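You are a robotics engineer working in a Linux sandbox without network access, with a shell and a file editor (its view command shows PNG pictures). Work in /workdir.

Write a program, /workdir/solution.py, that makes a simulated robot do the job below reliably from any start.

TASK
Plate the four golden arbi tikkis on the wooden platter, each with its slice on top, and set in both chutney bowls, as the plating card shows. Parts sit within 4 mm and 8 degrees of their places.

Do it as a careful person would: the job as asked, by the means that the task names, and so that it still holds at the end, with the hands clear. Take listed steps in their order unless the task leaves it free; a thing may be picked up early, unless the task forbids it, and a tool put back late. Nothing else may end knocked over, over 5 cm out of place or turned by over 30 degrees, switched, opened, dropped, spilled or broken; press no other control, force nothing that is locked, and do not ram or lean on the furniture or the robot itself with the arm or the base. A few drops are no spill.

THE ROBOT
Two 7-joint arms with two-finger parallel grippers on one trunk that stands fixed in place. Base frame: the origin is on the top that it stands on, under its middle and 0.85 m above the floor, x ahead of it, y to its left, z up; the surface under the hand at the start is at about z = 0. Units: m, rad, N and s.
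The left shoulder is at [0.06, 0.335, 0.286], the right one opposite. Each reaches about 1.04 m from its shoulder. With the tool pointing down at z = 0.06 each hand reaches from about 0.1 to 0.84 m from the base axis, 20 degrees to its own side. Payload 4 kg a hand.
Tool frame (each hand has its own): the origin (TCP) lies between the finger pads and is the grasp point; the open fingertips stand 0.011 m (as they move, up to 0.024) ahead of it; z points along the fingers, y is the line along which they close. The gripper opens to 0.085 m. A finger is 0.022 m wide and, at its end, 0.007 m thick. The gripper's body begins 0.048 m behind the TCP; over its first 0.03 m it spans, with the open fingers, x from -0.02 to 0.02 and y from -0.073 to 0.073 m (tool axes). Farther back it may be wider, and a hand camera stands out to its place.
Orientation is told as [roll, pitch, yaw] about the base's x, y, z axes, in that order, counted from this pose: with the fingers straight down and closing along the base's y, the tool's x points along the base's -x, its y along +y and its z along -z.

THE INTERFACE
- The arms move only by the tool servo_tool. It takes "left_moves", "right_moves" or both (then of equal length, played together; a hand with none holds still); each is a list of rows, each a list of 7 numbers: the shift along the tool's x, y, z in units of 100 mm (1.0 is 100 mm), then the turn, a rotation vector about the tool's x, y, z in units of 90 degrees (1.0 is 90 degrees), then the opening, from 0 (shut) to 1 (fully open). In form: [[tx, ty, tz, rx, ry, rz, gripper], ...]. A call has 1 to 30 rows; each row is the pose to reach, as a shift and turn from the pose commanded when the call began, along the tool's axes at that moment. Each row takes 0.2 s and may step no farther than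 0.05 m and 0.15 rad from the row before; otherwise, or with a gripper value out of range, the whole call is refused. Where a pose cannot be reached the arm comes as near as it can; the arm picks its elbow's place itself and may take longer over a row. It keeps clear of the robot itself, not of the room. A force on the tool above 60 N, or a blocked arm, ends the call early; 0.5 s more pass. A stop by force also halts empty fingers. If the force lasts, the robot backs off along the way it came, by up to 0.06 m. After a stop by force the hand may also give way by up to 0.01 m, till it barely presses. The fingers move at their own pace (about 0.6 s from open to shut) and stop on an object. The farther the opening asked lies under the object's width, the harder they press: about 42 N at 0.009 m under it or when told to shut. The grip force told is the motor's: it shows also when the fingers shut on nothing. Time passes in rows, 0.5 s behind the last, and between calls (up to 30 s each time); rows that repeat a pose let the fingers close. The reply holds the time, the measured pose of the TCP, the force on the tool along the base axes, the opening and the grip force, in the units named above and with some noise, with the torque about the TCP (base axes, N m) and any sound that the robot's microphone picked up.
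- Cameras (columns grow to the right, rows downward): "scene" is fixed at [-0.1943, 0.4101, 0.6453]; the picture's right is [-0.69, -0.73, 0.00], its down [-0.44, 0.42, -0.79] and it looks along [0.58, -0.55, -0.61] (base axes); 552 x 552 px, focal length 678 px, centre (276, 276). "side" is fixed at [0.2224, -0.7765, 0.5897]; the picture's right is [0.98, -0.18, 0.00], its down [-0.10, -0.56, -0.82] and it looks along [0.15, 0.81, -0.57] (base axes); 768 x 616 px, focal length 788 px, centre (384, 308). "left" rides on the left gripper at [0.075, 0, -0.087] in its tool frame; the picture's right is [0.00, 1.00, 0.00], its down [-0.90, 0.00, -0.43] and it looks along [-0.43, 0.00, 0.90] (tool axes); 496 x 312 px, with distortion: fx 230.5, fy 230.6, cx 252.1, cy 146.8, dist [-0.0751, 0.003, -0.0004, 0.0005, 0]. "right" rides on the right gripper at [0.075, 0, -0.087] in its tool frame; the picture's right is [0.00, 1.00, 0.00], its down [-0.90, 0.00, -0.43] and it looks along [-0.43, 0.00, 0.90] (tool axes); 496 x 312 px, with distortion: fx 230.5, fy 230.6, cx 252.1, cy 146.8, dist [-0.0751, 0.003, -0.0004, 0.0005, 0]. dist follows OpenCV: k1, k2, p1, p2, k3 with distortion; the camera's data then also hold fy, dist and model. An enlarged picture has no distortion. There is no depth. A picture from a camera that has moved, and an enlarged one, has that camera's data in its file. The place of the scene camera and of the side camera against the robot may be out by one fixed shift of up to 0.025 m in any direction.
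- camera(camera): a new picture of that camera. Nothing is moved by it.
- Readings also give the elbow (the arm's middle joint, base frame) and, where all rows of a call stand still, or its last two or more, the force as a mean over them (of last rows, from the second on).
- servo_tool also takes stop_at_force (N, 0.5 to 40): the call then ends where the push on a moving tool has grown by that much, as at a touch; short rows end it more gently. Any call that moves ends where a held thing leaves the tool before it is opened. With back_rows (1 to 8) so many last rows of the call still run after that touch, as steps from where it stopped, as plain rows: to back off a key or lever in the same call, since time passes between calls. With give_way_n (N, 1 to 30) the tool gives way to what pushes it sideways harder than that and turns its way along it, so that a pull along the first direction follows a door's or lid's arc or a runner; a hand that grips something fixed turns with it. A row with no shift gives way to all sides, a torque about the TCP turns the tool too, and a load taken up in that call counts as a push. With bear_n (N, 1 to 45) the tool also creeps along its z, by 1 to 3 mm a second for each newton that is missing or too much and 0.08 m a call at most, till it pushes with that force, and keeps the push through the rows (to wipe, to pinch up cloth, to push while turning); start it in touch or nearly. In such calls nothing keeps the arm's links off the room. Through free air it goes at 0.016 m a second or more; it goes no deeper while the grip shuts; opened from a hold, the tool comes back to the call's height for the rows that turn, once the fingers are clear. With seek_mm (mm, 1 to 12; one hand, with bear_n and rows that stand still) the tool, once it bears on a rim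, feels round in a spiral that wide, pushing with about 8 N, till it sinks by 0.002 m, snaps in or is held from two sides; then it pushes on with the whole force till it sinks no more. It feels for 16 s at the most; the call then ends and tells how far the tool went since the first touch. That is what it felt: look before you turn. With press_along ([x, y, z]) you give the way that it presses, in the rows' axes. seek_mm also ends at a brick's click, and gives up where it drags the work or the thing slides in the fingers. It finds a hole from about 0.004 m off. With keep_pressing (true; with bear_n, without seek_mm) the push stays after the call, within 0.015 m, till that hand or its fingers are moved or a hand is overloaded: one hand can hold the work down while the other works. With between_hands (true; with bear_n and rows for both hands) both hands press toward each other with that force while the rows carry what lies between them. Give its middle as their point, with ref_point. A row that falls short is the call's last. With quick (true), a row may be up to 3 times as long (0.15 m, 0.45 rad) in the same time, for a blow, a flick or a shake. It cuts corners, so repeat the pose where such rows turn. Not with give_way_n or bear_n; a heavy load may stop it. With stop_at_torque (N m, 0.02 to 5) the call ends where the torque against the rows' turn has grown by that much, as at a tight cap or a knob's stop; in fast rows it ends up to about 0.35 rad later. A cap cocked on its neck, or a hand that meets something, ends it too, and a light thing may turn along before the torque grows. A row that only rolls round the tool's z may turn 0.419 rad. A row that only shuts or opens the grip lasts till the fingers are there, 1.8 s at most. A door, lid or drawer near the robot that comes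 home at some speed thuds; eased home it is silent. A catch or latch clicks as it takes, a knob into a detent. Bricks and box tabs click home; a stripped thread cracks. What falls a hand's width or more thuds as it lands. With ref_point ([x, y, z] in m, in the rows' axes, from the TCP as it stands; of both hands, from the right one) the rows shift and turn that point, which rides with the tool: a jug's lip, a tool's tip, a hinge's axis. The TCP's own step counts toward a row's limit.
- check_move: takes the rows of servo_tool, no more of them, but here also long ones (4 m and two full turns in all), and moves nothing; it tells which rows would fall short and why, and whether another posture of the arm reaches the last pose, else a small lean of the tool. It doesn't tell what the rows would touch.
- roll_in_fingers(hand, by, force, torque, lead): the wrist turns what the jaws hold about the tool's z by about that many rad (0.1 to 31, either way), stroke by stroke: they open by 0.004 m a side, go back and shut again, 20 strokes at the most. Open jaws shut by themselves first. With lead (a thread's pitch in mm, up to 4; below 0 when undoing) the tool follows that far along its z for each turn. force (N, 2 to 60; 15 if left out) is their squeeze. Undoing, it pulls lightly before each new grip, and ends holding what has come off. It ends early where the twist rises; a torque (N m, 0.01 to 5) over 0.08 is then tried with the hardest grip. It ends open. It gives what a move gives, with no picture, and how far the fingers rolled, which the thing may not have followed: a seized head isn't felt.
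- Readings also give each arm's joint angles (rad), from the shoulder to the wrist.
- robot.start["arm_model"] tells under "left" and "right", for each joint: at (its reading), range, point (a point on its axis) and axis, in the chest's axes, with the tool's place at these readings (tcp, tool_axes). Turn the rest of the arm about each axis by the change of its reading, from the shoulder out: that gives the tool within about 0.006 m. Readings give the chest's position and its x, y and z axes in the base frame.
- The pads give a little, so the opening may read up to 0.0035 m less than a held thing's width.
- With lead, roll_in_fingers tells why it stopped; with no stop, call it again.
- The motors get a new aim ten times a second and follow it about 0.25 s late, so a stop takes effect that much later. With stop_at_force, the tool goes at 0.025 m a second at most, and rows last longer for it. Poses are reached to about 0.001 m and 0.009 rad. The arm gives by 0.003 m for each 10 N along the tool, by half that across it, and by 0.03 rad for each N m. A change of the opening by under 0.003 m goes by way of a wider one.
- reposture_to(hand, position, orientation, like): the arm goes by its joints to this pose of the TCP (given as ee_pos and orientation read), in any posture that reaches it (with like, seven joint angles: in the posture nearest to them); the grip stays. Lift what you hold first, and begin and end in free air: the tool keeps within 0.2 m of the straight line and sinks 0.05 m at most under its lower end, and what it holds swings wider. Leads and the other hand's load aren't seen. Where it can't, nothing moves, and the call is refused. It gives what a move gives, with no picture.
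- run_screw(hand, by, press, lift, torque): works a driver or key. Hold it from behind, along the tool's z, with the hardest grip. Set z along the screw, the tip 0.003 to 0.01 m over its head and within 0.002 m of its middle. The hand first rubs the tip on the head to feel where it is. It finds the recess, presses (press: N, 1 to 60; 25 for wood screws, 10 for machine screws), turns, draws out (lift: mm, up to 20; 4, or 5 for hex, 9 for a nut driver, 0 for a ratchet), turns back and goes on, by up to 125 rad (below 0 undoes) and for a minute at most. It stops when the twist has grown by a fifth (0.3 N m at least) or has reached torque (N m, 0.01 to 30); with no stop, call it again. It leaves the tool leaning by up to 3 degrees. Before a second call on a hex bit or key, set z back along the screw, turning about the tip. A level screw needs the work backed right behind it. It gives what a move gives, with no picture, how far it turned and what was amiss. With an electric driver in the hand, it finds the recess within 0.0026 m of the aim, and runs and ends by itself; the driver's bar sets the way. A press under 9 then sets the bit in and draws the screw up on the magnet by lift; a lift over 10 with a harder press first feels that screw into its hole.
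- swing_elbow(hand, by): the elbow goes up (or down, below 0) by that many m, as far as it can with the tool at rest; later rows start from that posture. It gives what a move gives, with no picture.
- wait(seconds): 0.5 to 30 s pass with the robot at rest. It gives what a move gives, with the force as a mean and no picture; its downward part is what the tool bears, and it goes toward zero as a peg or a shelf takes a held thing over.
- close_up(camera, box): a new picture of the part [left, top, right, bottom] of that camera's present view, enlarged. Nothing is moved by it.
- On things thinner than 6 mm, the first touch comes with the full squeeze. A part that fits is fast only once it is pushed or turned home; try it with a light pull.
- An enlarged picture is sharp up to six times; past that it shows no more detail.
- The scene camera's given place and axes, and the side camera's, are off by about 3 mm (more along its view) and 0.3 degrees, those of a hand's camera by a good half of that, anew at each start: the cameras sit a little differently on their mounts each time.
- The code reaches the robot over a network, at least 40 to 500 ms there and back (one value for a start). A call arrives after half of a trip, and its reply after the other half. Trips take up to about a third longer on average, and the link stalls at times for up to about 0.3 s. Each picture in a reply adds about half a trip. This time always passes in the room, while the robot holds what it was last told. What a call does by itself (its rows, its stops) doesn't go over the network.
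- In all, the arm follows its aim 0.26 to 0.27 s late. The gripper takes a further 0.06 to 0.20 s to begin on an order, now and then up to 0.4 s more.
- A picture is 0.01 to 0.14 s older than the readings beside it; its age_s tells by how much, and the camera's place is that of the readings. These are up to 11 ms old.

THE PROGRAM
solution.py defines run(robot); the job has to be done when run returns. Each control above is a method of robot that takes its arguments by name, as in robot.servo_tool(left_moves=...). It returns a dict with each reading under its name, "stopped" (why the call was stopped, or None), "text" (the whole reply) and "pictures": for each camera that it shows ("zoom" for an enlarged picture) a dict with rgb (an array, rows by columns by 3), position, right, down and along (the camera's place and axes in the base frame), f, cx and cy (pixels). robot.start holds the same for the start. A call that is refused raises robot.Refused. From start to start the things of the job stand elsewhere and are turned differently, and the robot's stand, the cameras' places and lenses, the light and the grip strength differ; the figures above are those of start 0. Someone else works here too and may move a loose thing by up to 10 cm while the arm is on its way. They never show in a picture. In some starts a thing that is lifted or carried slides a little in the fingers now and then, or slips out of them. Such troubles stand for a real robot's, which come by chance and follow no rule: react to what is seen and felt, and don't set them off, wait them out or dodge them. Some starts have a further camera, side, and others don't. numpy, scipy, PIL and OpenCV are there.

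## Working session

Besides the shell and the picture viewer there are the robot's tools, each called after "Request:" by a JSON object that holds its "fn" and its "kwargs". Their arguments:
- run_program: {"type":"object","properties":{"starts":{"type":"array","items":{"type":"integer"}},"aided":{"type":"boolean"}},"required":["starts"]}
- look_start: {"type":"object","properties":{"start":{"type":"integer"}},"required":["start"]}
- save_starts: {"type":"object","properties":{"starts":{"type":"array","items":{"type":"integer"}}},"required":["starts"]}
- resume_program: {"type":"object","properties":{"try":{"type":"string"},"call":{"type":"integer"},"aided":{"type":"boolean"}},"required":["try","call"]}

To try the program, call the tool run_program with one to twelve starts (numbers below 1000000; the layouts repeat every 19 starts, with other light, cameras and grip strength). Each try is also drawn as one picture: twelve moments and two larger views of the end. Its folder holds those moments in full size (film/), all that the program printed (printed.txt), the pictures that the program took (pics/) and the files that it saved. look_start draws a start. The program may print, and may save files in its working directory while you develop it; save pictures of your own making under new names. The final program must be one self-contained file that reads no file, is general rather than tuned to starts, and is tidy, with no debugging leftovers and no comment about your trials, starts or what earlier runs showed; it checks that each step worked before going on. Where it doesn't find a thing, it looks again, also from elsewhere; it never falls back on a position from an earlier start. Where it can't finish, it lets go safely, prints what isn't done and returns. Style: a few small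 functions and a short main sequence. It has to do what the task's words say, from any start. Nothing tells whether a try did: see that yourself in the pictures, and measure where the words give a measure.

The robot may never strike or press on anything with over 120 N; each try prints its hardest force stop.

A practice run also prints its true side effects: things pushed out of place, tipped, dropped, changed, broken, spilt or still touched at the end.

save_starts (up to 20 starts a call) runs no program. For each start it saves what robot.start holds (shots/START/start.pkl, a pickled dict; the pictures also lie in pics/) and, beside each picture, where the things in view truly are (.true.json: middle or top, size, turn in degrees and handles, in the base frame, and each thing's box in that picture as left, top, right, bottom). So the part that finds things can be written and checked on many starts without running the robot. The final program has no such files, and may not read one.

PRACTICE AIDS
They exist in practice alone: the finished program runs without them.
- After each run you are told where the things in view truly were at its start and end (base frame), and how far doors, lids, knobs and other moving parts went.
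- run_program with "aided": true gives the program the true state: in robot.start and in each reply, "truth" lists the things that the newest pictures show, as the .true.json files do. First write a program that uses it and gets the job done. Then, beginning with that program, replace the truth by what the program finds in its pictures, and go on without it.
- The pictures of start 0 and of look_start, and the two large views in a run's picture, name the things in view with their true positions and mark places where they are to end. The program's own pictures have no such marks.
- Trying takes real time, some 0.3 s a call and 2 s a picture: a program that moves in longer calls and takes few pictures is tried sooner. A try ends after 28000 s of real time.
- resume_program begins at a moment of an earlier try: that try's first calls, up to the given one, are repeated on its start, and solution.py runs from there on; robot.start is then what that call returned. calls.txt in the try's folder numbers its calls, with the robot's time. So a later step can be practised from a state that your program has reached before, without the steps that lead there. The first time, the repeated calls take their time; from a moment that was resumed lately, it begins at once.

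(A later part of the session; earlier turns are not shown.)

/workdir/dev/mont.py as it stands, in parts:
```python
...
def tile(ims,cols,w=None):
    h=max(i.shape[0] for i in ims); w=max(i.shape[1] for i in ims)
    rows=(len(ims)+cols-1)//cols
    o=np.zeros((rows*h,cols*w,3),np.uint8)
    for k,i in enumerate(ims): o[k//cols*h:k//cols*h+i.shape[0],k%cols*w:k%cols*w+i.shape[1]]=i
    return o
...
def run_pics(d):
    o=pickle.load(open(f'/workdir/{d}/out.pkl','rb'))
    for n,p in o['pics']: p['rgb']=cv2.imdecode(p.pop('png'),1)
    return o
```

```bash
cd /workdir/dev; cat p2_move.py
```

```text
# ---------------------------------------------------------------- the hands

DOWN = about("y", np.pi)
FULL_OPENING = 0.085
CARRY_HEIGHT = 0.10
WRIST_LENGTH = 0.3095
TURNING_ZONE = (0.26, 0.35)  # the x range in which a hand can swing round, clear of the trunk and the card


def tip_length(opening):
    """How far the fingertips stand ahead of the TCP at this opening."""
    return np.interp(opening, [0.013, 0.028, 0.04, 0.055, 0.07, 0.085], [0.0243, 0.0237, 0.0225, 0.0199, 0.0162, 0.0109])


def hand_points(opening, tip):
    """Points on the fingers, body, camera and wrist, in the tool's frame."""
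    fingers = [(x, side * (opening / 2 + out), tip - back) for x in np.linspace(-0.011, 0.011, 5) for side in (1, -1)
               for out, back in ((0, 0), (0.007, 0), (0.009, 0.007), (0.011, 0.015))]
    linkage = [(x, side * (opening / 2 + out), tip - back) for x in (-0.018, 0.018) for side in (1, -1)
               for out, back in ((0.014, 0.028), (0.026, 0.045))]
    body = product((-0.025, 0.025), (-0.075, 0.075), (-0.048, -0.08))
    mounts = [*product([0.105], (-0.035, 0.035), (-0.068, -0.115)), *product([-0.07], (-0.035, 0.035), [-0.088])]
    wrist = [0.05 * way - [0, 0, back] for way in circle(6) for back in (0.15, 0.24)]
    return np.array([*fingers, *linkage, *body, *mounts, *wrist])


def tool_pose(station):
    """The tool's pose for x, y, z, yaw and the two components of its tilt."""
    station = np.asarray(station, float)
    return pose(station[..., :3], station[..., [4, 5, 5]] * [1, 1, 0]) @ about("z", station[..., 3]) @ DOWN


def raised(tool):
    return pose([0, 0, max(CARRY_HEIGHT - tool[2, 3], 0)]) @ tool


class Hand:
    """One arm with its gripper and camera."""

    def __init__(self, robot, name):
        self.robot, self.name, self.side = robot, name, 1 if name == "left" else -1
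        self.shoulder = np.array([0.06, 0.335 * self.side, 0.286])
        self.opening, self.mount_error, self.shunned = FULL_OPENING, None, []
        self.read(robot.start)
        self.lens = View(robot.start["pictures"][name])
        self.mount = inv(self.pose) @ self.lens.pose

    def read(self, reply):
        turn = Rotation.from_euler("xyz", reply[f"{self.name}_orientation"]).as_rotvec()
        self.pose = pose(reply[f"{self.name}_ee_pos"], turn) @ DOWN
        self.width, self.joints = reply[f"{self.name}_width"], reply[f"{self.name}_joint angles"]

    def posture(self, tools):
        """For tool poses: the tilt, and the wrist's distance, bearing from the shoulder and twist (0 to 2 pi)."""
        up = -tools[..., :3, 2]
        tilt = unit(np.cross([0, 0, 1], up)) * np.arccos(np.clip(up[..., 2:], -1, 1))
        level = pose(turn=-tilt) @ tools @ DOWN
        wrist = tools[..., :3, 3] + WRIST_LENGTH * up - self.shoulder
        bearing = np.arctan2(wrist[..., 1], wrist[..., 0])
        twist = self.side * (np.arctan2(level[..., 1, 0], level[..., 0, 0]) - bearing) % (2 * np.pi)
        return tilt, norm(wrist, axis=-1), bearing, twist

    def station(self, tool=None):
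        """A tool pose (the present one if left out) as x, y, z, yaw and tilt, the yaw unwound as the wrist turns."""
        tilt, _, bearing, twist = self.posture(self.pose if tool is None else tool)
        if tool is None:
            tool, twist = self.pose, np.unwrap([np.pi - self.joints[6], twist])[1]
        return np.r_[tool[:3, 3], bearing + self.side * twist, tilt[:2]]

    def strain(self, tools):
        """A cost that grows toward the limits of the arm's reach and of its last joint."""
        _, reach, _, twist = self.posture(tools)
        excess = ((0.29 - reach) / 0.015, (reach - 0.70) / 0.012, (np.abs(twist - np.pi) - 2.6) / 0.2)
        return sum(np.maximum(value, 0) ** 2 for value in excess)

    def route(self, *tools):
        """Stations through these poses: up, across, down, with larger turns made in the turning zone."""
        way = [self.station()]
        for end in map(self.station, tools):
            legs = np.array([way[-1], way[-1], end, end])
            legs[:, 2] = max(way[-1][2], end[2], CARRY_HEIGHT)
            if abs(end[3] - way[-1][3]) > 0.6:
                legs[1:3, 0] = np.clip(legs[1:3, 0], *TURNING_ZONE)
            way += [*legs, end]
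        return way

    @staticmethod
    def steps(way, shift, turn):
        stations = []
        for start, end in zip(way, way[1:]):
            length = max(norm((end - start)[:3]) / shift, norm((end - start)[3:]) / turn)
            stations += list(np.linspace(start, end, int(np.ceil(length - 1e-6)) + 1)[1:])
        return stations + [way[-1]]

    def rows(self, stations):
        moves = inv(self.pose) @ tool_pose(stations)
        turns = Rotation.from_matrix(moves[:, :3, :3]).as_rotvec() / (np.pi / 2)
        rows = np.c_[10 * moves[:, :3, 3], turns, np.full(len(moves), self.opening / FULL_OPENING)]
        return {f"{self.name}_moves": rows.tolist()}

    def can_reach(self, *tools):
        return "fall short" not in self.robot.check_move(**self.rows(self.steps(self.route(*tools), 0.4, 1.3)[:30]))["text"]

    def follow(self, way, step=0.035, **guard):
        """Moves through the stations; False if the hand was stopped or fell short."""
        stations = self.steps(way, step, 0.12)
        for first in range(0, len(stations), 24):
            chunk = stations[first:first + 24]
            reply = self.robot.servo_tool(**self.rows(chunk), **guard)
            self.read(reply)
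            if reply["stopped"] or norm(self.pose[:3, 3] - chunk[-1][:3]) > 0.009:
                return False
        return True

    def travel(self, tool):
        return self.follow(self.route(tool))

    def shift_to(self, position, step=0.035, **guard):
        here = self.station()
        return self.follow([here, np.r_[position, here[3:]]], step, **guard)

    def creep(self, target, way_back, distances):
        """Feels its way to `target` by these distances from it, correcting the course at each; False at a touch."""
        return all(self.shift_to(target + distance * way_back, 0.005 if distance > 0.005 else 0.0015, stop_at_force=3)
                   for distance in distances)

    def grip(self, opening):
        self.opening = opening
        self.follow([self.station()])

    def withdraw(self):
        self.shift_to(self.pose[:3, 3] - 0.04 * self.pose[:3, 2], 0.02)

    def park(self):
        self.opening = FULL_OPENING
        self.travel(tool_pose([0.4, 0.5 * self.side, 0.3, 1.5 * self.side, 0, 0]))

    def straighten(self):
        """Brings the arm into its usual elbow-up posture, in which the wrist's whole range is at hand."""
        if self.joints[1] < 0 or abs(self.joints[2]) > 1.5:
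            tool = tool_pose([0.36, 0.15 * self.side, 0.32, self.side, 0, 0])
            _, _, bearing, twist = self.posture(tool)
            self.travel(tool)
            self.read(self.robot.reposture_to(hand=self.name, position=tool[:3, 3].tolist(), orientation=[0, 0, self.side],
                                              like=[-self.side * bearing, 0.2, 0, 1.6, 0, 1.3, np.pi - twist]))

    def view(self, picture):
        view = View(picture)
        if self.mount_error is not None:
            view.pose = view.pose @ self.mount_error
        return view

    def wide_view(self):
        picture = self.robot.camera(camera=self.name)["pictures"][self.name]
        return self.view({**picture, "rgb": picture["rgb"][:FINGER_ROW]})

    def close_view(self, points):
        pixels = self.lens.pixels(apply(inv(self.pose @ self.mount), points))
        low = np.clip(pixels.min(0), 0, [470, 286])
        high = np.clip(pixels.max(0), low + 24, [496, 312])
        return self.view(self.robot.close_up(camera=self.name, box=[*low.tolist(), *high.tolist()])["pictures"]["zoom"])

    def choose(self, options, costs):
        """The index of the cheapest option (a few tool poses to visit in turn) that the arm really can follow."""
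        costs, counted = costs + self.strain(options).sum(1), 0
        for _ in range(25):
            for tool in self.shunned[counted:]:
                near = norm(options[..., :3, 3] - tool[:3, 3], axis=-1) < 0.03
                costs = costs + 2.5 * (near & (angle_between(options, tool) < 0.3)).any(1)
            counted, best = len(self.shunned), costs.argmin()
            if costs[best] > 7:
                break
            if self.can_reach(*options[best]):
                return best
            self.shunned.append(options[best][-1 if self.can_reach(options[best][0]) else 0])
        raise OutOfReach(f"the {self.name} hand has no way there")


# ---------------------------------------------------------------- the table top

@dataclass
class Grip:
    """A way to hold a part: the tool's pose in the part's frame, the width between the pads, and its drawback."""
    tool: np.ndarray
    width: float
    cost: float


def grips(kind):
    """Grips on a part: upright or leaning, deep or shallow, and for a tikki also rolled or by its ends."""
    lowest = {"face": 0.0015, "patty": 0.0025, "rim": 0.015}[kind.outline] - kind.half[2]
    variants = product((0, 1), (0, 0.2, -0.2)) if kind is TIKKI else [(0, 0)]
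    for (by_ends, roll), lean, rise in product(variants, (0, 0.26, -0.26, 0.52, -0.52), (0, 0.0015, 0.003)):
        width = 2 * kind.half[1 - by_ends]
        tips = [-0.009 * np.sin(lean), 0, lowest + rise + 0.011 * abs(np.sin(lean))]
        tool = about("z", by_ends * np.pi / 2) @ about("x", roll) @ pose(tips, [0, lean, 0]) @ pose([0, 0, tip_length(width)])
        yield Grip(tool @ DOWN, width, 1.0 * by_ends + 3 * abs(roll) + 2.5 * lean ** 2 + 220 * rise)


class Table:
    """What a survey shows: the furniture as solids, a map of loose clutter, and where parts seem to lie."""

    def __init__(self, views, leaf):
        self.views, self.tried = views, []
        self.slate = Solid(find_rectangle(SLATE, views, 0.005), SLATE.half)
        self.tray = Solid(find_rectangle(TRAY, views, 0.014), TRAY.half)
        self.platter = Solid(leaf @ pose([0.033, 0, -0.009]), (0.07, 0.125, 0.009))
        long, wide = TRAY.half[1], TRAY.half[0]
        self.rims = [Solid(self.tray.frame @ pose(side * np.array(at)), half) for side in (1, -1) for at, half in
                     (((wide - 0.003, 0, 0), (0.003, long, 0.004)), ((0, long - 0.003, 0), (wide, 0.003, 0.004)))]
        self.card = Solid(self.slate.frame @ pose([0.1565, 0, -0.005], [0, 0.467, 0]) @ pose([0.045, 0, 0.15]), (0.05, 0.212, 0.15))
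        cells = grid_at(0.012)
        colours = np.array([view.colours(cells) for view in views])
        self.bare_slate = self.slate.under(cells) & (likeness(SLATE, colours).max(0) > 0.1)
        bare = np.select([self.platter.under(cells, 0.006), self.tray.under(cells, 0.004), self.slate.under(cells)],
                         [True, likeness(TRAY, colours).max(0) > 0.4, self.bare_slate], is_wood(colours).any(0))
        self.clutter = cv2.morphologyEx(np.uint8(~bare & ~np.isnan(colours[..., 0]).all(0)), cv2.MORPH_OPEN, np.ones((4, 4)))

    def floors(self):
        return [self.slate, self.platter, *self.rims]

    def solids(self):
        top, columns = Solid(pose([0, 0, -0.5]), (2, 2, 0.5)), [pose([0.06, y, 0]) for y in (0.335, -0.335)]
        return [top, self.card, Solid(self.tray.frame @ pose([0, 0, -0.004]), TRAY.half), *self.floors(),
                *(Solid(column, (0.06, 0.06, 0.35), 0.06) for column in columns)]

    def clear(self, kind, part):
        """Takes a part off the clutter map."""
        self.clutter[Solid(part, np.add(kind.half, [0, 0, 0.05]), kind.half[1]).distance(grid_at(part[2, 3])) < 0.008] = 0

    def crowding(self, tools, points, others):
        """A cost for tool poses that grows as these points of the hand come near to anything."""
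        cloud = apply(tools, points)
        nearest = [solid.distance(cloud).min(-1) for solid in self.solids() + others]
        cells = np.clip(np.rint((cloud[..., :2] - GRID[0, 0]) / CELL).astype(int), 0, np.array(GRID.shape[:2]) - 1)
        room = cv2.distanceTransform(1 - self.clutter, cv2.DIST_L2, 5)[cells[..., 0], cells[..., 1]] * CELL
        clutter = (np.exp(-room / 0.003) * (cloud[..., 2] < 0.04)).sum(-1) / 20
        return np.exp(-np.maximum(nearest, -0.01) / 0.0015).sum(0) + clutter

    def free_spot(self):
        return best_cell(cv2.distanceTransform(np.uint8(self.bare_slate), cv2.DIST_L2, 5))

    def leads(self, kind, taken):
        """Points at which such a part may lie, likeliest first, leaving out those tried and the `taken` ones."""
        cells = grid_at(PART_HEIGHT)
        scores = np.max([spots(kind, view.colours(cells)) for view in self.views], 0)
        scores *= self.slate.under(cells, 0.22) & (self.card.distance(cells) > 0)
        scores += 0.3 * (scores > 0.55) * self.platter.under(cells)
        for point in taken + [point for other, point in self.tried if other is kind]:
            scores[norm(GRID - point[:2], axis=-1) < 0.024] = 0
        for _ in range(4):
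            if scores.max() < 0.08:
                return
            point = np.r_[best_cell(scores), PART_HEIGHT]
            scores[norm(GRID - point[:2], axis=-1) < 0.027] = 0
            self.tried.append((kind, point))
            yield point
```

```bash
cd /workdir/dev; cat p3_job.py; cat p9_log.py
```

```text
# ---------------------------------------------------------------- the job

class Plating:
    """The job's state: the hand at work, the platter's leaf, and what stands on the platter."""

    def __init__(self, robot):
        self.hands = [Hand(robot, name) for name in ("left", "right")]
        self.hand = self.leaf = self.table = None
        self.surveys = 0
        self.served = {}  # place -> the pose of the part put there
        self.good = set()  # the places whose parts were seen to sit right
        self.stray = None  # (kind, point) of a part to be taken up again

    def use(self, hand):
        if hand is not self.hand:
            for other in [self.hand] if self.hand else self.hands:
                other.park()
            self.hand = hand
        hand.straighten()

    def target(self, place):
        """Where the part belongs; a slice goes halfway between its place and the tikki as it actually lies."""
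        target = self.leaf @ pose(place.at)
        below = self.served.get(Place(TIKKI, (*place.at[:2], TIKKI.half[2])))
        if place.kind.outline == "face" and below is not None:
            target[:2, 3] = (target[:2, 3] + below[:2, 3]) / 2
        return target

    def plated(self):
        return [Solid(part, place.kind.half, place.kind.half[1]) for place, part in self.served.items()]

    def survey(self):
        """Takes in the whole table, each time from other places."""
        views, side, y = [], self.hand.side, 0.15 - 0.05 * (self.surveys % 3)
        self.surveys += 1
        for x, way, pitch in ((0.3, 1, 0.44), (0.4, 1, 0), (0.4, -1, 0), (0.3, -1, 0.44)):
            self.hand.travel(tool_pose([x, side * way * y, 0.26, 0, 0, pitch]))
            views.append(self.hand.wide_view())
        self.leaf = find_leaf(views)
        self.table = Table(views, self.leaf)
        if self.hand.mount_error is None:
            self.calibrate()
            for view in views:
                view.pose = view.pose @ self.hand.mount_error
            self.leaf = find_leaf(views)
            self.table = Table(views, self.leaf)

    def look(self, points, facing=None, height=0.16):
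        """Two close views of these points from the left and the right, with the tool turned about as `facing`."""
        pair = np.array([about("x", -0.15 * side) @ pose([0.025, 0.05 * side, height]) @ DOWN for side in (1, -1)])
        turns = np.array([about("z", yaw) @ about("y", pitch) for yaw in np.arange(24) * np.pi / 12 for pitch in (0, 0.3, -0.3)])
        options = (pose(points.mean(0)) @ turns)[:, None] @ pair
        if facing is None:
            costs = 0.2 * angle_between(options[:, 0], self.hand.pose)
        else:
            costs = 1.5 * np.min([angle_between(turns, way) for way in facing], 0)
            costs += 0.05 * angle_between(options[:, 0], self.hand.pose)
        costs += 1 - turns[:, 2, 2] ** 10 + self.table.crowding(options, hand_points(FULL_OPENING, 0.011), []).sum(1)
        views = []
        for tool in options[self.hand.choose(options, costs)]:
            self.hand.travel(tool)
            views.append(self.hand.close_view(points))
        return views

    def look_at_platter(self, turns=(0, np.pi)):
        corners = apply(self.leaf, list(product((-0.048, 0.105), (-0.135, 0.135), [0.01])))
        return self.look(corners, self.leaf @ about("z", np.array(turns)), 0.18)

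    def calibrate(self):
        views = self.look_at_platter([0]) + self.look_at_platter([np.pi])
        if min(fit(LEAF, [view], self.leaf, (0.005, 0.005, 0.003), 0, 0.03)[1] for view in views) < 0.4:
            raise Trouble("the platter is not where it was")
        self.hand.mount_error = fit_mount(views, self.leaf)

    def locate_platter(self):
        """Measures the platter anew and returns the views of it."""
        for _ in range(2):
            views = self.look_at_platter()
            leaf, support = fit(LEAF, views, self.leaf, (0.004, 0.004, 0.001), 0, 0.03)
            if support > 0.45:
                self.leaf = leaf
                return views
            self.survey()
        raise Trouble("the platter was not found")

    def inspect(self, strict=True):
        """Checks every part on the platter against the card. The first that is off is to be taken up again."""
        views = self.locate_platter()
        for place in [place for place in PLACES if place in self.served]:
            wanted = self.leaf @ pose(place.at)
            part, support = refit(place.kind, views, wanted, (0.003, 0.003, 0.0005))
            limit = 0.0024 if strict and place not in self.good else 0.0034
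            self.served[place] = part
            if support > 0.4 and norm((part - wanted)[:3, 3]) < limit and angle_between(part, wanted) < 35 * limit:
                self.good.add(place)
            elif self.stray is None:
                self.good.discard(place)
                del self.served[place]
                self.stray = place.kind, part[:3, 3] + [0, 0, 0.005]
                if support <= 0.4:
                    self.survey()

    def leads(self, kind):
        if self.stray and self.stray[0] is kind:
            point, self.stray = self.stray[1], None
            yield point
        for again in (False, True):
            if again:
                self.survey()
            yield from self.table.leads(kind, [part[:3, 3] for place, part in self.served.items() if place.kind is kind])

    def serve(self, places):
        """Finds a part of these places' kind and puts it in one of them."""
        kind = places[0].kind
        for point in self.leads(kind):
            for hand in self.handiest(point, self.target(places[0])[:3, 3]):
                try:
                    self.use(hand)
                    if hand.mount_error is None:
                        self.calibrate()
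                        self.locate_platter()
                    part = measure(kind, self.look(point + 0.05 * circle(8)), point, self.table.floors())
                    if part is None:
                        break
                    return self.transfer(kind, part, places)
                except OutOfReach:
                    continue
        raise Trouble(f"no {kind.name} was found within reach")

    def handiest(self, *points):
        """The hands, the one better placed for these points first; the one at work is kept where it will do."""
        def awkwardness(hand):
            offset = max(abs(norm((point - hand.shoulder)[:2]) - 0.46) for point in points)
            return max(offset, 0.19) - 0.005 * (hand is self.hand)

        return sorted(self.hands, key=awkwardness)

    def plan(self, kind, part, targets, target_costs):
        """The grip, the part's pose turned to suit it, and the index and pose of the target that it goes to."""
        spins = about("z", np.arange(0, 2 * np.pi, np.pi if kind is TIKKI else np.pi / 12))
        starts, ends = part @ spins, (targets[:, None] @ spins).reshape(-1, 4, 4)
        ways, options, costs = list(grips(kind)), [], []
        for grip in ways:
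            picks, puts, tip = starts @ grip.tool, ends @ grip.tool, tip_length(grip.width)
            options.append(np.stack(np.broadcast_arrays(picks[:, None], puts[None]), 2))
            costs.append(grip.cost + np.repeat(target_costs, len(spins))
                         + self.table.crowding(picks, hand_points(grip.width + 0.012, tip), self.plated())[:, None]
                         + self.table.crowding(puts, hand_points(grip.width + 0.008, tip), self.plated()))
        options, costs = np.array(options), np.array(costs)
        twists = self.hand.posture(options)[3]
        costs += 0.05 * (np.abs(twists[..., 0] - self.hand.posture(self.hand.pose)[3]) + np.abs(twists[..., 1] - twists[..., 0]))
        way, start, end = np.unravel_index(self.hand.choose(options.reshape(-1, 2, 4, 4), costs.ravel()), costs.shape)
        return ways[way], starts[start], end // len(spins), ends[end]

    def transfer(self, kind, part, places):
        """Takes the part to the best of the places, or to a free spot on the slate for a better grip."""
        self.table.clear(kind, part)
        spot = pose([*self.table.free_spot(), 2 * SLATE.half[2] + kind.half[2]])
        targets = np.array([*map(self.target, places), spot])
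        costs = [abs(place.at[1]) + 5 * min(norm((target - part)[:2, 3]), 0.05) for place, target in zip(places, targets)]
        grip, part, index, target = self.plan(kind, part, targets, costs + [1.8])
        self.pick(kind, part, grip)
        if index == len(places):
            self.put(kind, grip, lambda: target)
            self.stray = kind, target[:3, 3] + [0, 0, 0.005]
        else:
            spin = inv(targets[index]) @ target
            self.put(kind, grip, lambda: self.target(places[index]) @ spin)
            self.served[places[index]] = self.target(places[index])

    def pick(self, kind, part, grip):
        hand = self.hand
        hand.opening = grip.width + 0.013
        hand.travel(part @ grip.tool @ pose([0, 0, -0.07]))
        view = hand.close_view(part[:3, 3] + 0.04 * circle(8))
        part, support = fit(kind, [view], part, (0.002, 0.002, 0.0002), 0, 0.05)
        if support < 0.4:
            raise Trouble(f"the {kind.name} is no longer where it was")
        tool = part @ grip.tool
        hand.creep(tool[:3, 3], -tool[:3, 2], (0.035, 0.022, 0.015, 0.006, 0))
        if norm((hand.pose - tool)[:3, 3]) > 0.003:
            hand.shunned.append(tool)
            raise Trouble(f"the fingers met something on the way to the {kind.name}")
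        hand.grip(grip.width - 0.005)
        if abs(hand.width - grip.width) > 0.0038:
            hand.shunned.append(tool)
            raise Trouble(f"the {kind.name} is not properly between the fingers")

    def put(self, kind, grip, target):
        """Sets the held part down on `target()` and lets go once it rests at about the right height."""
        hand, up = self.hand, np.array([0, 0, 1])
        for last in (False, False, True):
            tool = target() @ grip.tool
            hand.travel(raised(tool))
            if abs(hand.width - grip.width) > 0.0038:
                raise Trouble(f"the {kind.name} left the fingers")
            held = hand.pose @ inv(grip.tool)
            seen, support = refit(kind, [hand.close_view(held[:3, 3] + 0.036 * circle(8))], held, (0.0015, 0.0015, 0.0005))
            if support > 0.3:
                tool = target() @ inv(seen) @ hand.pose
                hand.travel(raised(tool))
                tool = target() @ inv(seen) @ held @ grip.tool
            touched = not hand.creep(tool[:3, 3], up, (0.02, 0.012, 0.007, 0.0035, -0.004))
            if last or touched and abs(hand.pose[2, 3] - tool[2, 3]) < 0.004:
                break
            self.locate_platter()
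        self.let_go(grip.width + 0.009)

    def let_go(self, opening):
        self.hand.grip(min(opening, FULL_OPENING))
        self.hand.withdraw()
        self.hand.opening = FULL_OPENING

    def open_places(self):
        """The places of the card's first step that is not done yet."""
        missing = [place for place in PLACES if place not in self.served]
        return [place for place in missing if place.kind is missing[0].kind]


def run(robot):
    job, fresh, setbacks = Plating(robot), True, 0
    for move in range(40):
        try:
            job.use(job.hand or job.hands[0])
            if fresh:
                job.survey()
                fresh = False
            job.inspect(strict=move < 20)
            if not job.open_places() or setbacks > 12:
                break
            job.serve(job.open_places())
        except (Trouble, robot.Refused) as trouble:
            print(f"Trying again: {trouble}.")
            job.let_go(job.hand.width + 0.009)
            fresh, setbacks = True, setbacks + 1
    job.hand.park()
    missing = [place.kind.name for place in PLACES if place not in job.good]
    print(f"Not done: {', '.join(missing)}." if missing else "All parts are plated.")


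# ================= development logging (not part of the final program)
import pickle, time, traceback
np.set_printoptions(precision=1, suppress=True, linewidth=200)
_run = run; _L = dict(t=0, pics=[], truth={}, calls=0)
def _six(T): return np.r_[T[:3, 3] * 1000, np.degrees(Rotation.from_matrix(T[:3, :3]).as_rotvec())]
def _p(*a): print(f"[{_L['t']:.0f}s #{_L['calls']}]", *a)
class _Robot:
    def __init__(s, r): s.r = r; s.start = r.start; s.Refused = r.Refused
    def __getattr__(s, n):
        def call(**kw):
            try: rep = getattr(s.r, n)(**kw)
            except s.r.Refused as e: _p('REFUSED', n, e); raise
            _L['calls'] += 1; _L['t'] = rep.get('t', _L['t']); _L['rep'] = rep
            if rep.get('stopped') and 'as much as was asked' not in rep['stopped']: _p('STOPPED', rep['stopped'][:150])
            if n == 'check_move' and 'fall short' in rep['text']: _p('  check:', rep['text'][:110].replace('\n', ' '))
            if n == 'reposture_to': _p('reposture', kw['hand'], np.array(rep[kw['hand'] + '_joint angles']))
            for k, p in (rep.get('pictures') or {}).items():
                q = dict(p); q['png'] = cv2.imencode('.jpg', q.pop('rgb'), [cv2.IMWRITE_JPEG_QUALITY, 96])[1]
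                q.update(truth=rep.get('truth'), call=_L['calls'], hand=kw['camera'], ctx=[f.name for f in traceback.extract_stack() if f.name in ('survey', 'calibrate', 'locate_platter', 'serve', 'pick', 'put', 'inspect')])
                _L['pics'].append((q['ctx'][-1], q))
            if rep.get('truth'): _L['truth'] = rep['truth']
            return rep
        return call
def _true(T):
    if not _L['truth']: return ''
    t = min(_L['truth'], key=lambda t: norm(T[:3, 3] - t['centre']))
    return f"| true {t['name'][:9]} err {(T[:3, 3] - t['centre']) * 1000} yaw {t.get('yaw')} tilt {t.get('tilt')}"
def _wrap(owner, name, after, before=None):
    f = owner[name] if isinstance(owner, dict) else getattr(owner, name)
    def g(*a, **k):
        if before: before(*a, **k)
        r = f(*a, **k); after(r, *a, **k); return r
    owner.__setitem__(name, g) if isinstance(owner, dict) else setattr(owner, name, g)
def _caller(): return [f.name for f in traceback.extract_stack() if not f.name.startswith(('_', '<')) and f.name != 'g'][-1]
_G = globals()
_wrap(_G, 'fit_mount', lambda r, *a: _p('mount', _six(r)))
_wrap(_G, 'measure', lambda r, k, v, near, f: _p('measure', k.name, near * 1000, None if r is None else f'{_six(r)} {_true(r)}'))
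_wrap(_G, 'fit', lambda r, k, v, g, *a: _caller() in ('pick', 'locate_platter') and _p('  ' + _caller(), 'fit', _six(inv(g) @ r[0]), round(float(r[1]), 2)))
_I = []
def _refit(r, k, v, g, s):
    if _caller() == 'put': _p('  in hand', _six(inv(g) @ r[0]), round(float(r[1]), 2), _true(r[0]))
    else: _I.append(f'{k.name[:3]}{_six(inv(g) @ r[0])}{r[1]:.2f}')
_wrap(_G, 'refit', _refit)
def _insp(r, s, **k): _p('inspect', len(s.good), 'good;', ' '.join(_I if len(s.good) == 10 or s.stray else _I[-1:]), 'STRAY' if s.stray else ''); _I.clear()
_wrap(Plating, 'inspect', _insp)
_wrap(Plating, 'survey', lambda r, s: (_p('survey', s.hand.name, 'leaf', _six(s.leaf), 'slate', _six(s.table.slate.frame)[:2], 'tray', _six(s.table.tray.frame)[:2]), _L.setdefault('clutter', s.table.clutter.copy())))
_wrap(Plating, 'plan', lambda r, s, k, part, t, c: _p('  plan', s.hand.name, 'grip', _six(r[0].tool @ DOWN), 'cost', round(r[0].cost, 2), 'total', round(_L['cost'], 2), 'target', r[2], 'of', len(t) - 1, 'pick', np.degrees(s.hand.station(r[1] @ r[0].tool)[3:]), 'put', np.degrees(s.hand.station(r[3] @ r[0].tool)[3:])))
_wrap(Hand, 'choose', lambda r, s, o, c: _L.update(cost=float(c[r] + s.strain(o[r]).sum())))
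_wrap(Hand, 'creep', lambda r, s, t, w, d: _p('  creep', 'free' if r else 'touch', (s.pose[:3, 3] - t) * 1000, 'F', np.array(_L['rep'][s.name + '_wrist_force'])))
_wrap(Hand, 'grip', lambda r, s, o: o < s.width + 0.0 - 0.0001 and _p('  grip', round(o * 1000, 1), '->', round(s.width * 1000, 1), _L['rep'][s.name + '_gripper_force']))
_wrap(Hand, 'travel', lambda r, s, t: r or _p('SHORT', _caller(), s.name, s.station() * 1000, s.station(t) * 1000, np.array(s.joints)))
def run(robot):
    t0 = time.time()
    try: _run(_Robot(robot))
    finally:
        _p('real', round(time.time() - t0), 'cpu', round(time.process_time()))
        pickle.dump(dict(pics=_L['pics'], clutter=_L.get('clutter')), open('out.pkl', 'wb'))
```

```bash
cd /workdir; ls runs/012_start1; sed -n 88,200p runs/012_start1/printed.txt | cut -c1-230
```

```text
calls.txt
film
film.png
out.pkl
pics
printed.txt
solution.py
[484s #283]   grip 30.0 -> 34.1 19.1
[487s #285]   in hand [-2.   0.7 -0.7 -0.   0.   5.5] 0.72 | true golden ti err [-0.7  0.7  3.5] yaw 7.0 tilt 0
[496s #291]   creep touch [-0.4 -0.9  2.5] F [ 0.  -0.1  1.4]
[498s #292]   grip 44.0 -> 44.5 0.0
[505s #298]   locate_platter fit [ 1.   1.  -0.3  0.   0.  -0. ] 0.72
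[505s #298] inspect 5 good; min[ 0.  -0.7 -0.3  0.   0.   0. ]0.61 tam[-0.4 -0.1 -0.2  0.   0.   0. ]0.60 tik[-0.9  0.7  0.2  0.   0.  -0.2]0.80 tik[ 0.8 -1.2  0.3  0.   0.  -0.6]0.80 tik[ 0.5 -0.9  0.4  0.   0.   1.2]0.80 tik[-0.
[513s #303] measure tikki [ 237.9 -155.5   41.8] [ 238.3 -155.3   37.1    0.     0.     1.4] | true golden ti err [1.3 0.7 1.1] yaw 1.0 tilt 0
[513s #304]   plan left grip [ 0.   0.  17.5  0.  -0.   0. ] cost 0.0 total 0.35 target 0 of 1 pick [ 1.4  0.  -0. ] put [-0. -0. -0.]
[517s #306]   pick fit [-0.2  0.2  0.1  0.   0.  -0.1] 0.81
[526s #311]   creep free [0.7 0.5 0.5] F [-0.2  0.3  0.6]
[528s #312]   grip 30.0 -> 34.2 18.7
[530s #314]   in hand [-1.6  0.6  0.7  0.   0.  -0.4] 0.71 | true golden ti err [-0.2  0.6  2.5] yaw 0.0 tilt 0
[539s #320]   creep touch [-0.  -0.2  2.3] F [0.1 0.4 0.1]
[540s #321]   grip 44.0 -> 44.3 0.0
[547s #327]   locate_platter fit [ 0.4 -0.2 -0.1  0.   0.   0. ] 0.73
[547s #327] inspect 6 good; tik[ 0.6 -0.5  0.4  0.   0.   0.4]0.80 
[565s #331] reposture right [ 0.4  0.1 -0.1  1.7  0.   1.3  1.6]
[572s #336] measure cucumber slice [240. 152.  24.] [238.1 152.8  16.1   0.    0.    0. ] | true cucumber  err [ 0.1 -0.2  0.1] yaw 180.0 tilt 0
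[572s #337]   plan right grip [ 0.   0.  21.2  0.  -0.   0. ] cost 0.33 total 0.89 target 1 of 2 pick [-60.  -0.  -0.] put [-75.  -0.  -0.]
[576s #339]   pick fit [0.1 0.1 0.  0.  0.  0. ] 0.76
[585s #344]   creep free [-0.4  0.2 -0.6] F [ 0.3 -0.5  0.3]
[586s #345]   grip 23.0 -> 26.4 12.6
[589s #347]   in hand [ 6.1  0.3 -6.8 -0.1 -3.7  0. ] 0.68 | true cucumber  err [ 1.3 -5.4 -5.9] yaw 165.0 tilt 1
[599s #353]   creep free [ 1.1 -0.7 -5.5] F [-0.5 -0.6  0.1]
[606s #358]   locate_platter fit [-1.4 -0.7  0.6  0.   0.   0. ] 0.72
[611s #360]   in hand [ 6.4  0.5 -6.9 -0.1 -3.8 -0. ] 0.69 | true cucumber  err [ 1.8 -5.4 -6.1] yaw 165.0 tilt 0
[620s #366]   creep free [-0.2  0.1 -4.3] F [-0.6 -0.3  0.1]
[628s #371]   locate_platter fit [ 0.1 -0.1 -0.2  0.   0.   0. ] 0.72
[632s #373]   in hand [ 3.3  0.1 -2.7  0.  -0.  -0. ] 0.65 | true cucumber  err [ 0.6 -3.  -3. ] yaw 165.0 tilt 0
[642s #379]   creep touch [-0.1 -0.2 -2.7] F [0.6 0.4 0.7]
[643s #380]   grip 37.0 -> 37.2 0.0
[652s #386]   locate_platter fit [ 0.1  0.2 -0.1  0.   0.  -0. ] 0.72
[652s #386] inspect 7 good; cuc[-0.1  2.3 -0.3  0.   0.  -0. ]0.77 
[666s #392] measure cucumber slice [452. 232.  24.] [456.5 237.9   5.    0.    0.    0. ] | true cucumber  err [ 0.5  0.9 -1. ] yaw -67.0 tilt 0
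[666s #393]   plan left grip [ 0.   0.  21.2  0.  -0.   0. ] cost 0.33 total 1.04 target 0 of 1 pick [90.  0. -0.] put [45.  0. -0.]
[670s #395]   pick fit [ 0.3 -0.2 -0.   0.   0.   0. ] 0.76
[679s #400]   creep free [-0.6 -0.6  1. ] F [-0.5 -0.1 -0.1]
[681s #401]   grip 23.0 -> 26.5 12.0
[685s #403]   in hand [ 7.  -0.1 -8.1 -0.6 -3.8 -0. ] 0.67 | true cucumber  err [ 5.8  5.  -7.7] yaw -112.0 tilt 1
[694s #409]   creep free [ 0.8  0.7 -3.8] F [ 0.7  0.4 -0.1]
[701s #414]   locate_platter fit [ 1.   0.8 -0.2  0.   0.  -0. ] 0.73
[705s #416]   in hand [ 6.2 -0.2 -7.4 -0.6 -3.7  0. ] 0.67 | true cucumber  err [ 5.   4.4 -6.9] yaw -105.0 tilt 0
[714s #422]   creep free [ 0.1 -0.  -4.2] F [-0.3 -0.1  0. ]
[721s #427]   locate_platter fit [ 0.  -0.1 -0.   0.   0.  -0. ] 0.73
[725s #429]   in hand [ 6.7 -0.3 -7.3 -0.7 -3.7 -0. ] 0.67 | true cucumber  err [ 5.1  5.3 -6.7] yaw -105.0 tilt 0
[734s #435]   creep free [ 0.8 -0.  -4.9] F [ 0.6 -0.4 -0.6]
[735s #436]   grip 37.0 -> 37.6 0.0
[743s #442]   locate_platter fit [-0.  -0.3  0.   0.   0.   0. ] 0.73
[743s #442] inspect 7 good; min[-0.  -0.7 -0.2  0.   0.   0. ]0.61 tam[-0.4 -0.1 -0.1  0.   0.   0. ]0.60 tik[-1.   0.5  0.6  0.   0.  -0.3]0.76 tik[ 0.8 -1.2  0.4  0.   0.  -0.7]0.80 tik[ 0.5 -1.   0.6  0.   0.   0.4]0.75 tik[ 0.
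[752s #447] measure cucumber slice [233.8  19.4  54.5] [233.9  19.5  49.4   0.    0.    0. ] | true cucumber  err [ 0.9  0.5 -0.6] yaw -103.0 tilt 0
[752s #448]   plan left grip [ 0.   0.  21.2  0.  -0.   0. ] cost 0.33 total 0.91 target 0 of 1 pick [ 0.  0. -0.] put [ 0.  0. -0.]
[756s #450]   pick fit [ 0.5 -0.3  0.1  0.   0.   0. ] 0.71
[765s #455]   creep free [0.9 1.3 0.4] F [-0.1 -0.6  0.7]
[766s #456]   grip 23.0 -> 25.7 13.1
[768s #458]   in hand [-1.8  0.4  0.5  0.  -0.   0. ] 0.76 | true cucumber  err [0.8 0.4 1.3] yaw -101.0 tilt 0
[777s #464]   creep touch [ 0.1 -0.1  0.7] F [-0.1 -0.1  0.5]
[778s #465]   grip 37.0 -> 37.2 0.0
[784s #471]   locate_platter fit [-0.   0.4 -0.2  0.   0.  -0. ] 0.7
[784s #471] inspect 8 good; cuc[-0.1  2.1 -0.7  0.   0.  -0. ]0.78 
[795s #476] measure onion slice [340.  96.  24.] [341.2  96.7  14.5   0.    0.    0. ] | true onion sli err [ 1.2  0.7 -1.5] yaw -75.0 tilt 0
[795s #477]   plan left grip [ 0.   0.  21.2  0.  -0.   0. ] cost 0.33 total 1.04 target 0 of 2 pick [30.  0. -0.] put [-0. -0. -0.]
[800s #479]   pick fit [0.  0.3 0.  0.  0.  0. ] 0.79
[809s #484]   creep free [ 0.4 -0.2  0.1] F [-0.8 -0.1  0.1]
[810s #485]   grip 23.0 -> 26.6 13.1
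[813s #487]   in hand [-0.3  0.8  1.  -0.   0.  -0. ] 0.79 | true onion sli err [ 0.6  0.4 -0.2] yaw -105.0 tilt 0
[822s #493]   creep touch [0.4 0.9 0. ] F [-0.5  0.8  0.9]
[823s #494]   grip 37.0 -> 37.6 0.1
[830s #500]   locate_platter fit [ 0.1 -0.1  0.2  0.   0.   0. ] 0.7
[830s #500] inspect 9 good; oni[ 0.3  0.1 -0.9  0.   0.   0. ]0.79 
[841s #505] measure onion slice [414. 118.  24.] [416.4 120.7  14.8   0.    0.    0. ] | true onion sli err [ 1.4  0.7 -1.2] yaw -90.0 tilt 0
[841s #506]   plan left grip [ 0.   0.  21.2  0.  -0.   0. ] cost 0.33 total 1.06 target 0 of 1 pick [30.  0. -0.] put [-15.  -0.  -0.]
[846s #508]   pick fit [-0.4  0.4 -0.   0.   0.   0. ] 0.79
[855s #513]   creep free [-0.2  0.4  0.6] F [ 0.  -0.4  0.1]
[856s #514]   grip 23.0 -> 26.5 13.0
[860s #516]   in hand [-0.8  0.8 -0.6  0.   0.   0. ] 0.71 | true onion sli err [0.5 1.1 0.8] yaw -138.0 tilt 0
[869s #522]   creep touch [-0.4 -0.1  0.9] F [-0.8  0.6  1.1]
[870s #523]   grip 37.0 -> 37.6 0.0
[877s #529]   locate_platter fit [-0.1 -0.2 -0.   0.   0.  -0. ] 0.67
[877s #529] inspect 10 good; min[-0.  -0.7 -0.3  0.   0.  -0. ]0.62 tam[-0.3 -0.2 -0.2  0.   0.  -0. ]0.60 tik[-1.1  0.5  0.2  0.   0.  -0.6]0.75 tik[ 0.7 -1.5  0.3  0.   0.   0.1]0.74 tik[ 0.5 -1.2  0.6  0.   0.   0.7]0.75 tik[ 0
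All parts are plated.
[888s #531] real 1228 cpu 92
```

```bash
cd /workdir; head -60 runs/012_start1/calls.txt | cut -c1-160; awk '{print $0}' runs/012_start1/calls.txt | wc -l; nproc; cat dev/data.py dev/mont.py
```

```text
1 4.9 s servo_tool
2 9.5 s servo_tool
3 14.0 s servo_tool
4 14.3 s camera
5 16.4 s servo_tool
6 16.6 s camera
7 19.7 s servo_tool
8 20.0 s camera
9 22.1 s servo_tool
10 22.3 s camera
11 26.4 s check_move
12 28.8 s servo_tool
13 29.0 s close_up
14 31.3 s servo_tool
15 31.6 s close_up
16 32.0 s check_move
17 37.5 s servo_tool
18 39.5 s servo_tool
19 39.8 s close_up
20 42.0 s servo_tool
21 42.3 s close_up
22 48.0 s check_move
23 50.1 s servo_tool
24 50.4 s close_up
25 52.7 s servo_tool
26 52.9 s close_up
27 54.0 s check_move
28 57.8 s servo_tool
29 58.0 s close_up
30 60.3 s servo_tool
31 60.6 s close_up
32 63.0 s check_move
33 65.0 s servo_tool
34 65.2 s close_up
35 68.1 s servo_tool
36 69.7 s servo_tool
37 71.0 s servo_tool
38 72.6 s servo_tool
39 74.3 s servo_tool
40 75.7 s servo_tool
41 78.5 s servo_tool
42 78.7 s close_up
43 80.6 s servo_tool
44 82.8 s servo_tool
45 84.2 s servo_tool
46 85.3 s servo_tool
47 86.9 s servo_tool
48 88.8 s servo_tool
49 90.0 s servo_tool
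50 91.4 s servo_tool
51 91.7 s check_move
52 95.4 s servo_tool
53 95.7 s close_up
54 98.0 s servo_tool
55 98.3 s close_up
56 99.9 s check_move
57 103.3 s servo_tool
58 103.6 s close_up
59 106.0 s servo_tool
60 106.2 s close_up
531
2
import sys,json,glob,os,pickle
sys.path.insert(0,'/workdir/dev')
from mont import *
KIND={'golden tikki':'tikki','cucumber slice':'cucumber','onion slice':'onion','mint chutney bowl':'mint','tamarind chutney bowl':'tamarind'}
_t={}
def truth(s):
    s%=19
    if s not in _t:
        T={}
        for f in [g for k in (s,s+19,s+38) for g in glob.glob(f'/workdir/shots/{k}/pics/*.true.json')]:
            j=json.load(open(f))
            for t in j['things']: T[(t['name'],tuple(np.round(t['centre'],2)))]=t
        _t[s]=list(T.values())
    return _t[s]
def wide_pics():
    out=[]
    for s in range(59):
        d=load(s)
        for h in('left','right'): out.append((s,h,d['pictures'][h]))
    for r in sorted(glob.glob('/workdir/runs/00[69]_start*')):
        s=int(r.split('start')[1])
        out+=[(s,'survey',p) for n,p in run_pics(r[9:])['pics'] if n=='survey']
    return out
def slate_of(s):
    c=[t for t in truth(s) if t['name']=='plating card'][0]['centre']; return [c[0]-0.253,c[1],0.005]
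import pickle,cv2,numpy as np,sys
def load(s): return pickle.load(open(f'/workdir/shots/{s}/start.pkl','rb'))
def tile(ims,cols,w=None):
    h=max(i.shape[0] for i in ims); w=max(i.shape[1] for i in ims)
    rows=(len(ims)+cols-1)//cols
    o=np.zeros((rows*h,cols*w,3),np.uint8)
    for k,i in enumerate(ims): o[k//cols*h:k//cols*h+i.shape[0],k%cols*w:k%cols*w+i.shape[1]]=i
    return o
if __name__=='__main__':
  for g in range(0,19,6):
    ims=[]
    for s in range(g,min(19,g+6)):
        d=load(s); im=d['pictures']['scene']['rgb'].copy(); cv2.putText(im,str(s),(5,25),0,1,(255,0,255),2); ims.append(im)
    cv2.imwrite(f'v/scene{g}.png',tile(ims,3)[...,::-1])
def run_pics(d):
    o=pickle.load(open(f'/workdir/{d}/out.pkl','rb'))
    for n,p in o['pics']: p['rgb']=cv2.imdecode(p.pop('png'),1)
    return o
```

```bash
cd /workdir/dev; cat > ev_hand.py <<'E'
import sys; from mont import *
import clean as S
o=run_pics(sys.argv[1]); ims=[]
for n,p in o['pics']:
    if n=='put':
        im=cv2.resize(p['rgb'],(330,330*p['rgb'].shape[0]//p['rgb'].shape[1])).copy(); cv2.putText(im,str(p['call']),(5,25),0,0.8,(255,0,255),2); ims.append(im)
cv2.imwrite('/workdir/v/hand.png',tile(ims,5)[...,::-1]); print(len(ims), p['rgb'].shape)
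E
python3 ev_hand.py runs/012_start1
```

```text
18 (312, 496, 3)
```

View /workdir/v/hand.png

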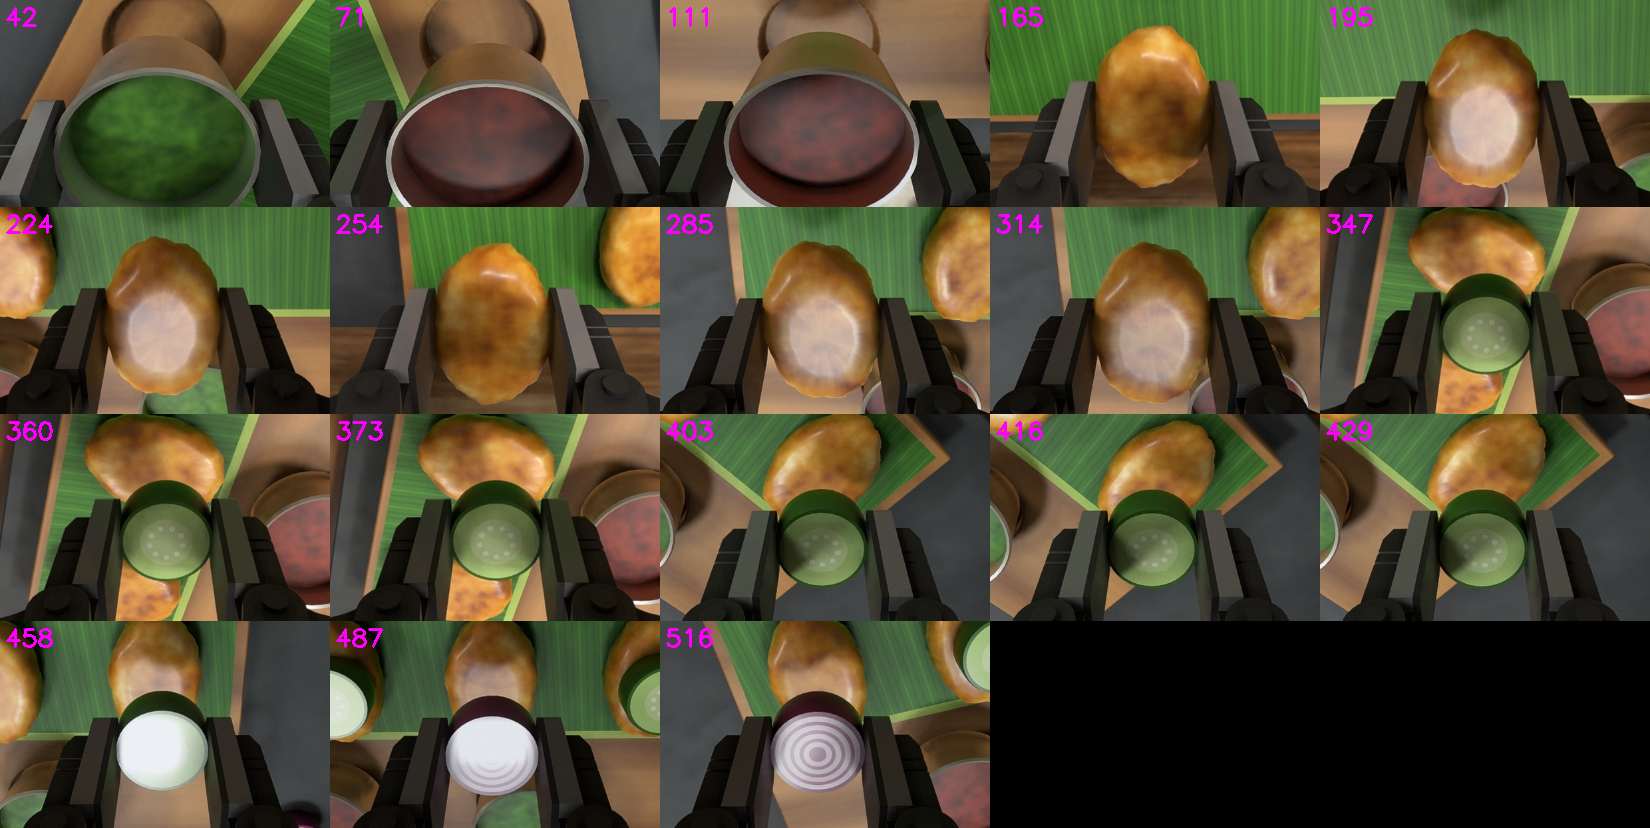

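```bash
cd /workdir/dev; head -30 ../runs/012_start1/printed.txt | cut -c1-200; grep mount ../runs/012_start1/printed.txt; cat > ev_hand2.py <<'E'
import sys; from mont import *
import clean as S
from clean import *
np.set_printoptions(precision=1,suppress=True,linewidth=200)
o=run_pics(sys.argv[1])
for n,p in o['pics']:
    if p['call'] in range(440,475):
        print(p['call'],n,np.array(p['position'])*1000,[(t['name'][:4],np.array(t['centre'])*1000) for t in p['truth'] if t['name'][:4] in ('cucu','wood','plat') or (t['name'][:4]=='gold' and t['centre'][1]>0)])
E
python3 ev_hand2.py runs/012_start1
```

```text
[42s #21] mount [ 1.1 -2.1  2.   0.1  0.2  0.1]
[42s #21] survey left leaf [238.2 -64.8  28.    0.    0.   -0.1] slate [331.4 -64.9] tray [ 420.3 -115.3]
[53s #26]   locate_platter fit [-0.1  0.1 -0.   0.   0.   0. ] 0.73
[53s #26] inspect 0 good;  
[60s #31] measure mint bowl [ 320. -256.   24.] [ 321.  -254.7   24.7    0.     0.     0. ] | true mint chut err [ 1.   0.3 -0.3] yaw -90.0 tilt 0
[60s #32]   plan left grip [ 0.   0.  20.4  0.  -0.   0. ] cost 0.0 total 0.32 target 0 of 1 pick [105.   0.   0.] put [120.   0.   0.]
[65s #34]   pick fit [ 0.2 -0.4  0.1  0.   0.  -0. ] 0.65
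[74s #39]   creep free [ 1.3  1.7 -1.4] F [-0.8  0.  -1.1]
[76s #40]   grip 47.0 -> 51.6 18.7
[78s #42]   in hand [-1.7 -0.9  0.3 -0.  -0.   0. ] 0.46 | true mint chut err [ 0.9 -0.3 -1.1] yaw -76.0 tilt 0
[89s #48]   creep touch [-0.3 -0.6 -0.5] F [-0.1  0.7  0.5]
[90s #49]   grip 61.0 -> 61.8 0.0
[98s #55]   locate_platter fit [ 0.  -0.1 -0.1  0.   0.   0. ] 0.73
[98s #55] inspect 1 good; min[ 0.2 -0.6 -0.2  0.   0.  -0. ]0.71 
[106s #60] measure tamarind bowl [ 202. -306.   24.] [ 206.  -300.1   24.2   -1.     0.7   -0.2] | true tamarind  err [ 1.  -0.1 -0.8] yaw 151.0 tilt 0
[106s #61]   plan left grip [ 0.   0.  20.4  0.  -0.   0. ] cost 0.0 total 0.31 target 0 of 1 pick [239.8  -1.    0.7] put [255.  -0.   0.]
[111s #63]   pick fit [ 0.4 -0.3  0.  -0.   0.  -0. ] 0.64
[120s #68]   creep free [-0.3  1.4 -0.5] F [-0.1 -0.3  0.3]
[122s #69]   grip 47.0 -> 51.7 16.7
[124s #71]   in hand [ 1.3  0.8  0.4 -0.  -0.   0. ] 0.51 | true tamarind  err [ 1.4 -0.7 -0.4] yaw 166.0 tilt 2
[128s #73] STOPPED stopped in row 1 (left hand): the held thing left the tool; the commanded pose is now the measured one
[128s #73]   creep touch [-0.6  0.1 45.7] F [-0.3 -1.1  0.2]
[135s #78]   locate_platter fit [-0.1  0.2  0.1  0.   0.  -0. ] 0.73
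Trying again: the tamarind bowl left the fingers.
[160s #90] survey left leaf [238.6 -65.   28.    0.    0.   -0. ] slate [331.4 -64.7] tray [ 420.8 -115. ]
[168s #95]   locate_platter fit [-0.3  0.5  0.1  0.   0.   0. ] 0.73
[168s #95] inspect 1 good; min[ 0.  -0.6 -0.3  0.   0.  -0. ]0.62 
[175s #100] measure tamarind bowl [ 310. -108.   24.] [ 307.4 -108.7   35.2    0.    -3.2   -0.6] | true tamarind  err [2.4 0.3 0.2] yaw -150.0 tilt 0
[175s #101]   plan left grip [ 0.   0.  20.4  0.  -0.   0. ] cost 0.0 total 0.08 target 0 of 1 pick [-0.6  0.  -3.2] put [-0. -0. -0.]
[180s #103]   pick fit [-0.3  0.2 -0.1  0.  -0.  -0. ] 0.56
[42s #21] mount [ 1.1 -2.1  2.   0.1  0.2  0.1]
[245s #142] mount [ 0.7 -0.1 -0.5  0.   0.1  0.1]
440 locate_platter [216.4  24.9 293.6] [('wood', array([270., -65.,  19.])), ('gold', array([236.,  24.,  36.])), ('cucu', array([233.,  19.,  50.])), ('cucu', array([237., -92.,  50.]))]
442 locate_platter [ 215.1 -153.4  293.7] [('wood', array([270., -65.,  19.])), ('gold', array([236.,  24.,  36.])), ('cucu', array([233.,  19.,  50.])), ('cucu', array([237., -92.,  50.])), ('wood', array([ 280., -585.,   58.]))]
445 serve [189.7 106.7 290.9] [('wood', array([270., -65.,  19.])), ('gold', array([236.,  24.,  36.])), ('cucu', array([233.,  19.,  50.])), ('cucu', array([237., -92.,  50.]))]
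447 serve [184.2 -66.7 292. ] [('wood', array([270., -65.,  19.])), ('gold', array([236.,  24.,  36.])), ('cucu', array([233.,  19.,  50.])), ('cucu', array([237., -92.,  50.])), ('wood', array([ 280., -585.,   58.]))]
450 pick [158.1  20.7 223.7] [('wood', array([270., -65.,  19.])), ('gold', array([236.,  24.,  36.])), ('cucu', array([233.,  19.,  50.])), ('cucu', array([237., -92.,  50.]))]
458 put [163.5  26.8 186.5] [('wood', array([270., -65.,  19.])), ('gold', array([236.,  24.,  36.])), ('cucu', array([235.,  27.,  78.])), ('cucu', array([237., -92.,  50.]))]
469 locate_platter [216.4  25.6 293.2] [('wood', array([270., -65.,  19.])), ('gold', array([236.,  24.,  36.])), ('cucu', array([237.,  23.,  50.])), ('cucu', array([237., -92.,  50.]))]
471 locate_platter [ 220.2 -152.6  295. ] [('wood', array([270., -65.,  19.])), ('gold', array([236.,  24.,  36.])), ('cucu', array([237.,  23.,  50.])), ('cucu', array([237., -92.,  50.])), ('wood', array([ 280., -585.,   58.]))]
474 serve [271.3 168.1 260.7] [('wood', array([270., -65.,  19.])), ('gold', array([236.,  24.,  36.])), ('cucu', array([237.,  23.,  50.])), ('cucu', array([237., -92.,  50.]))]
```

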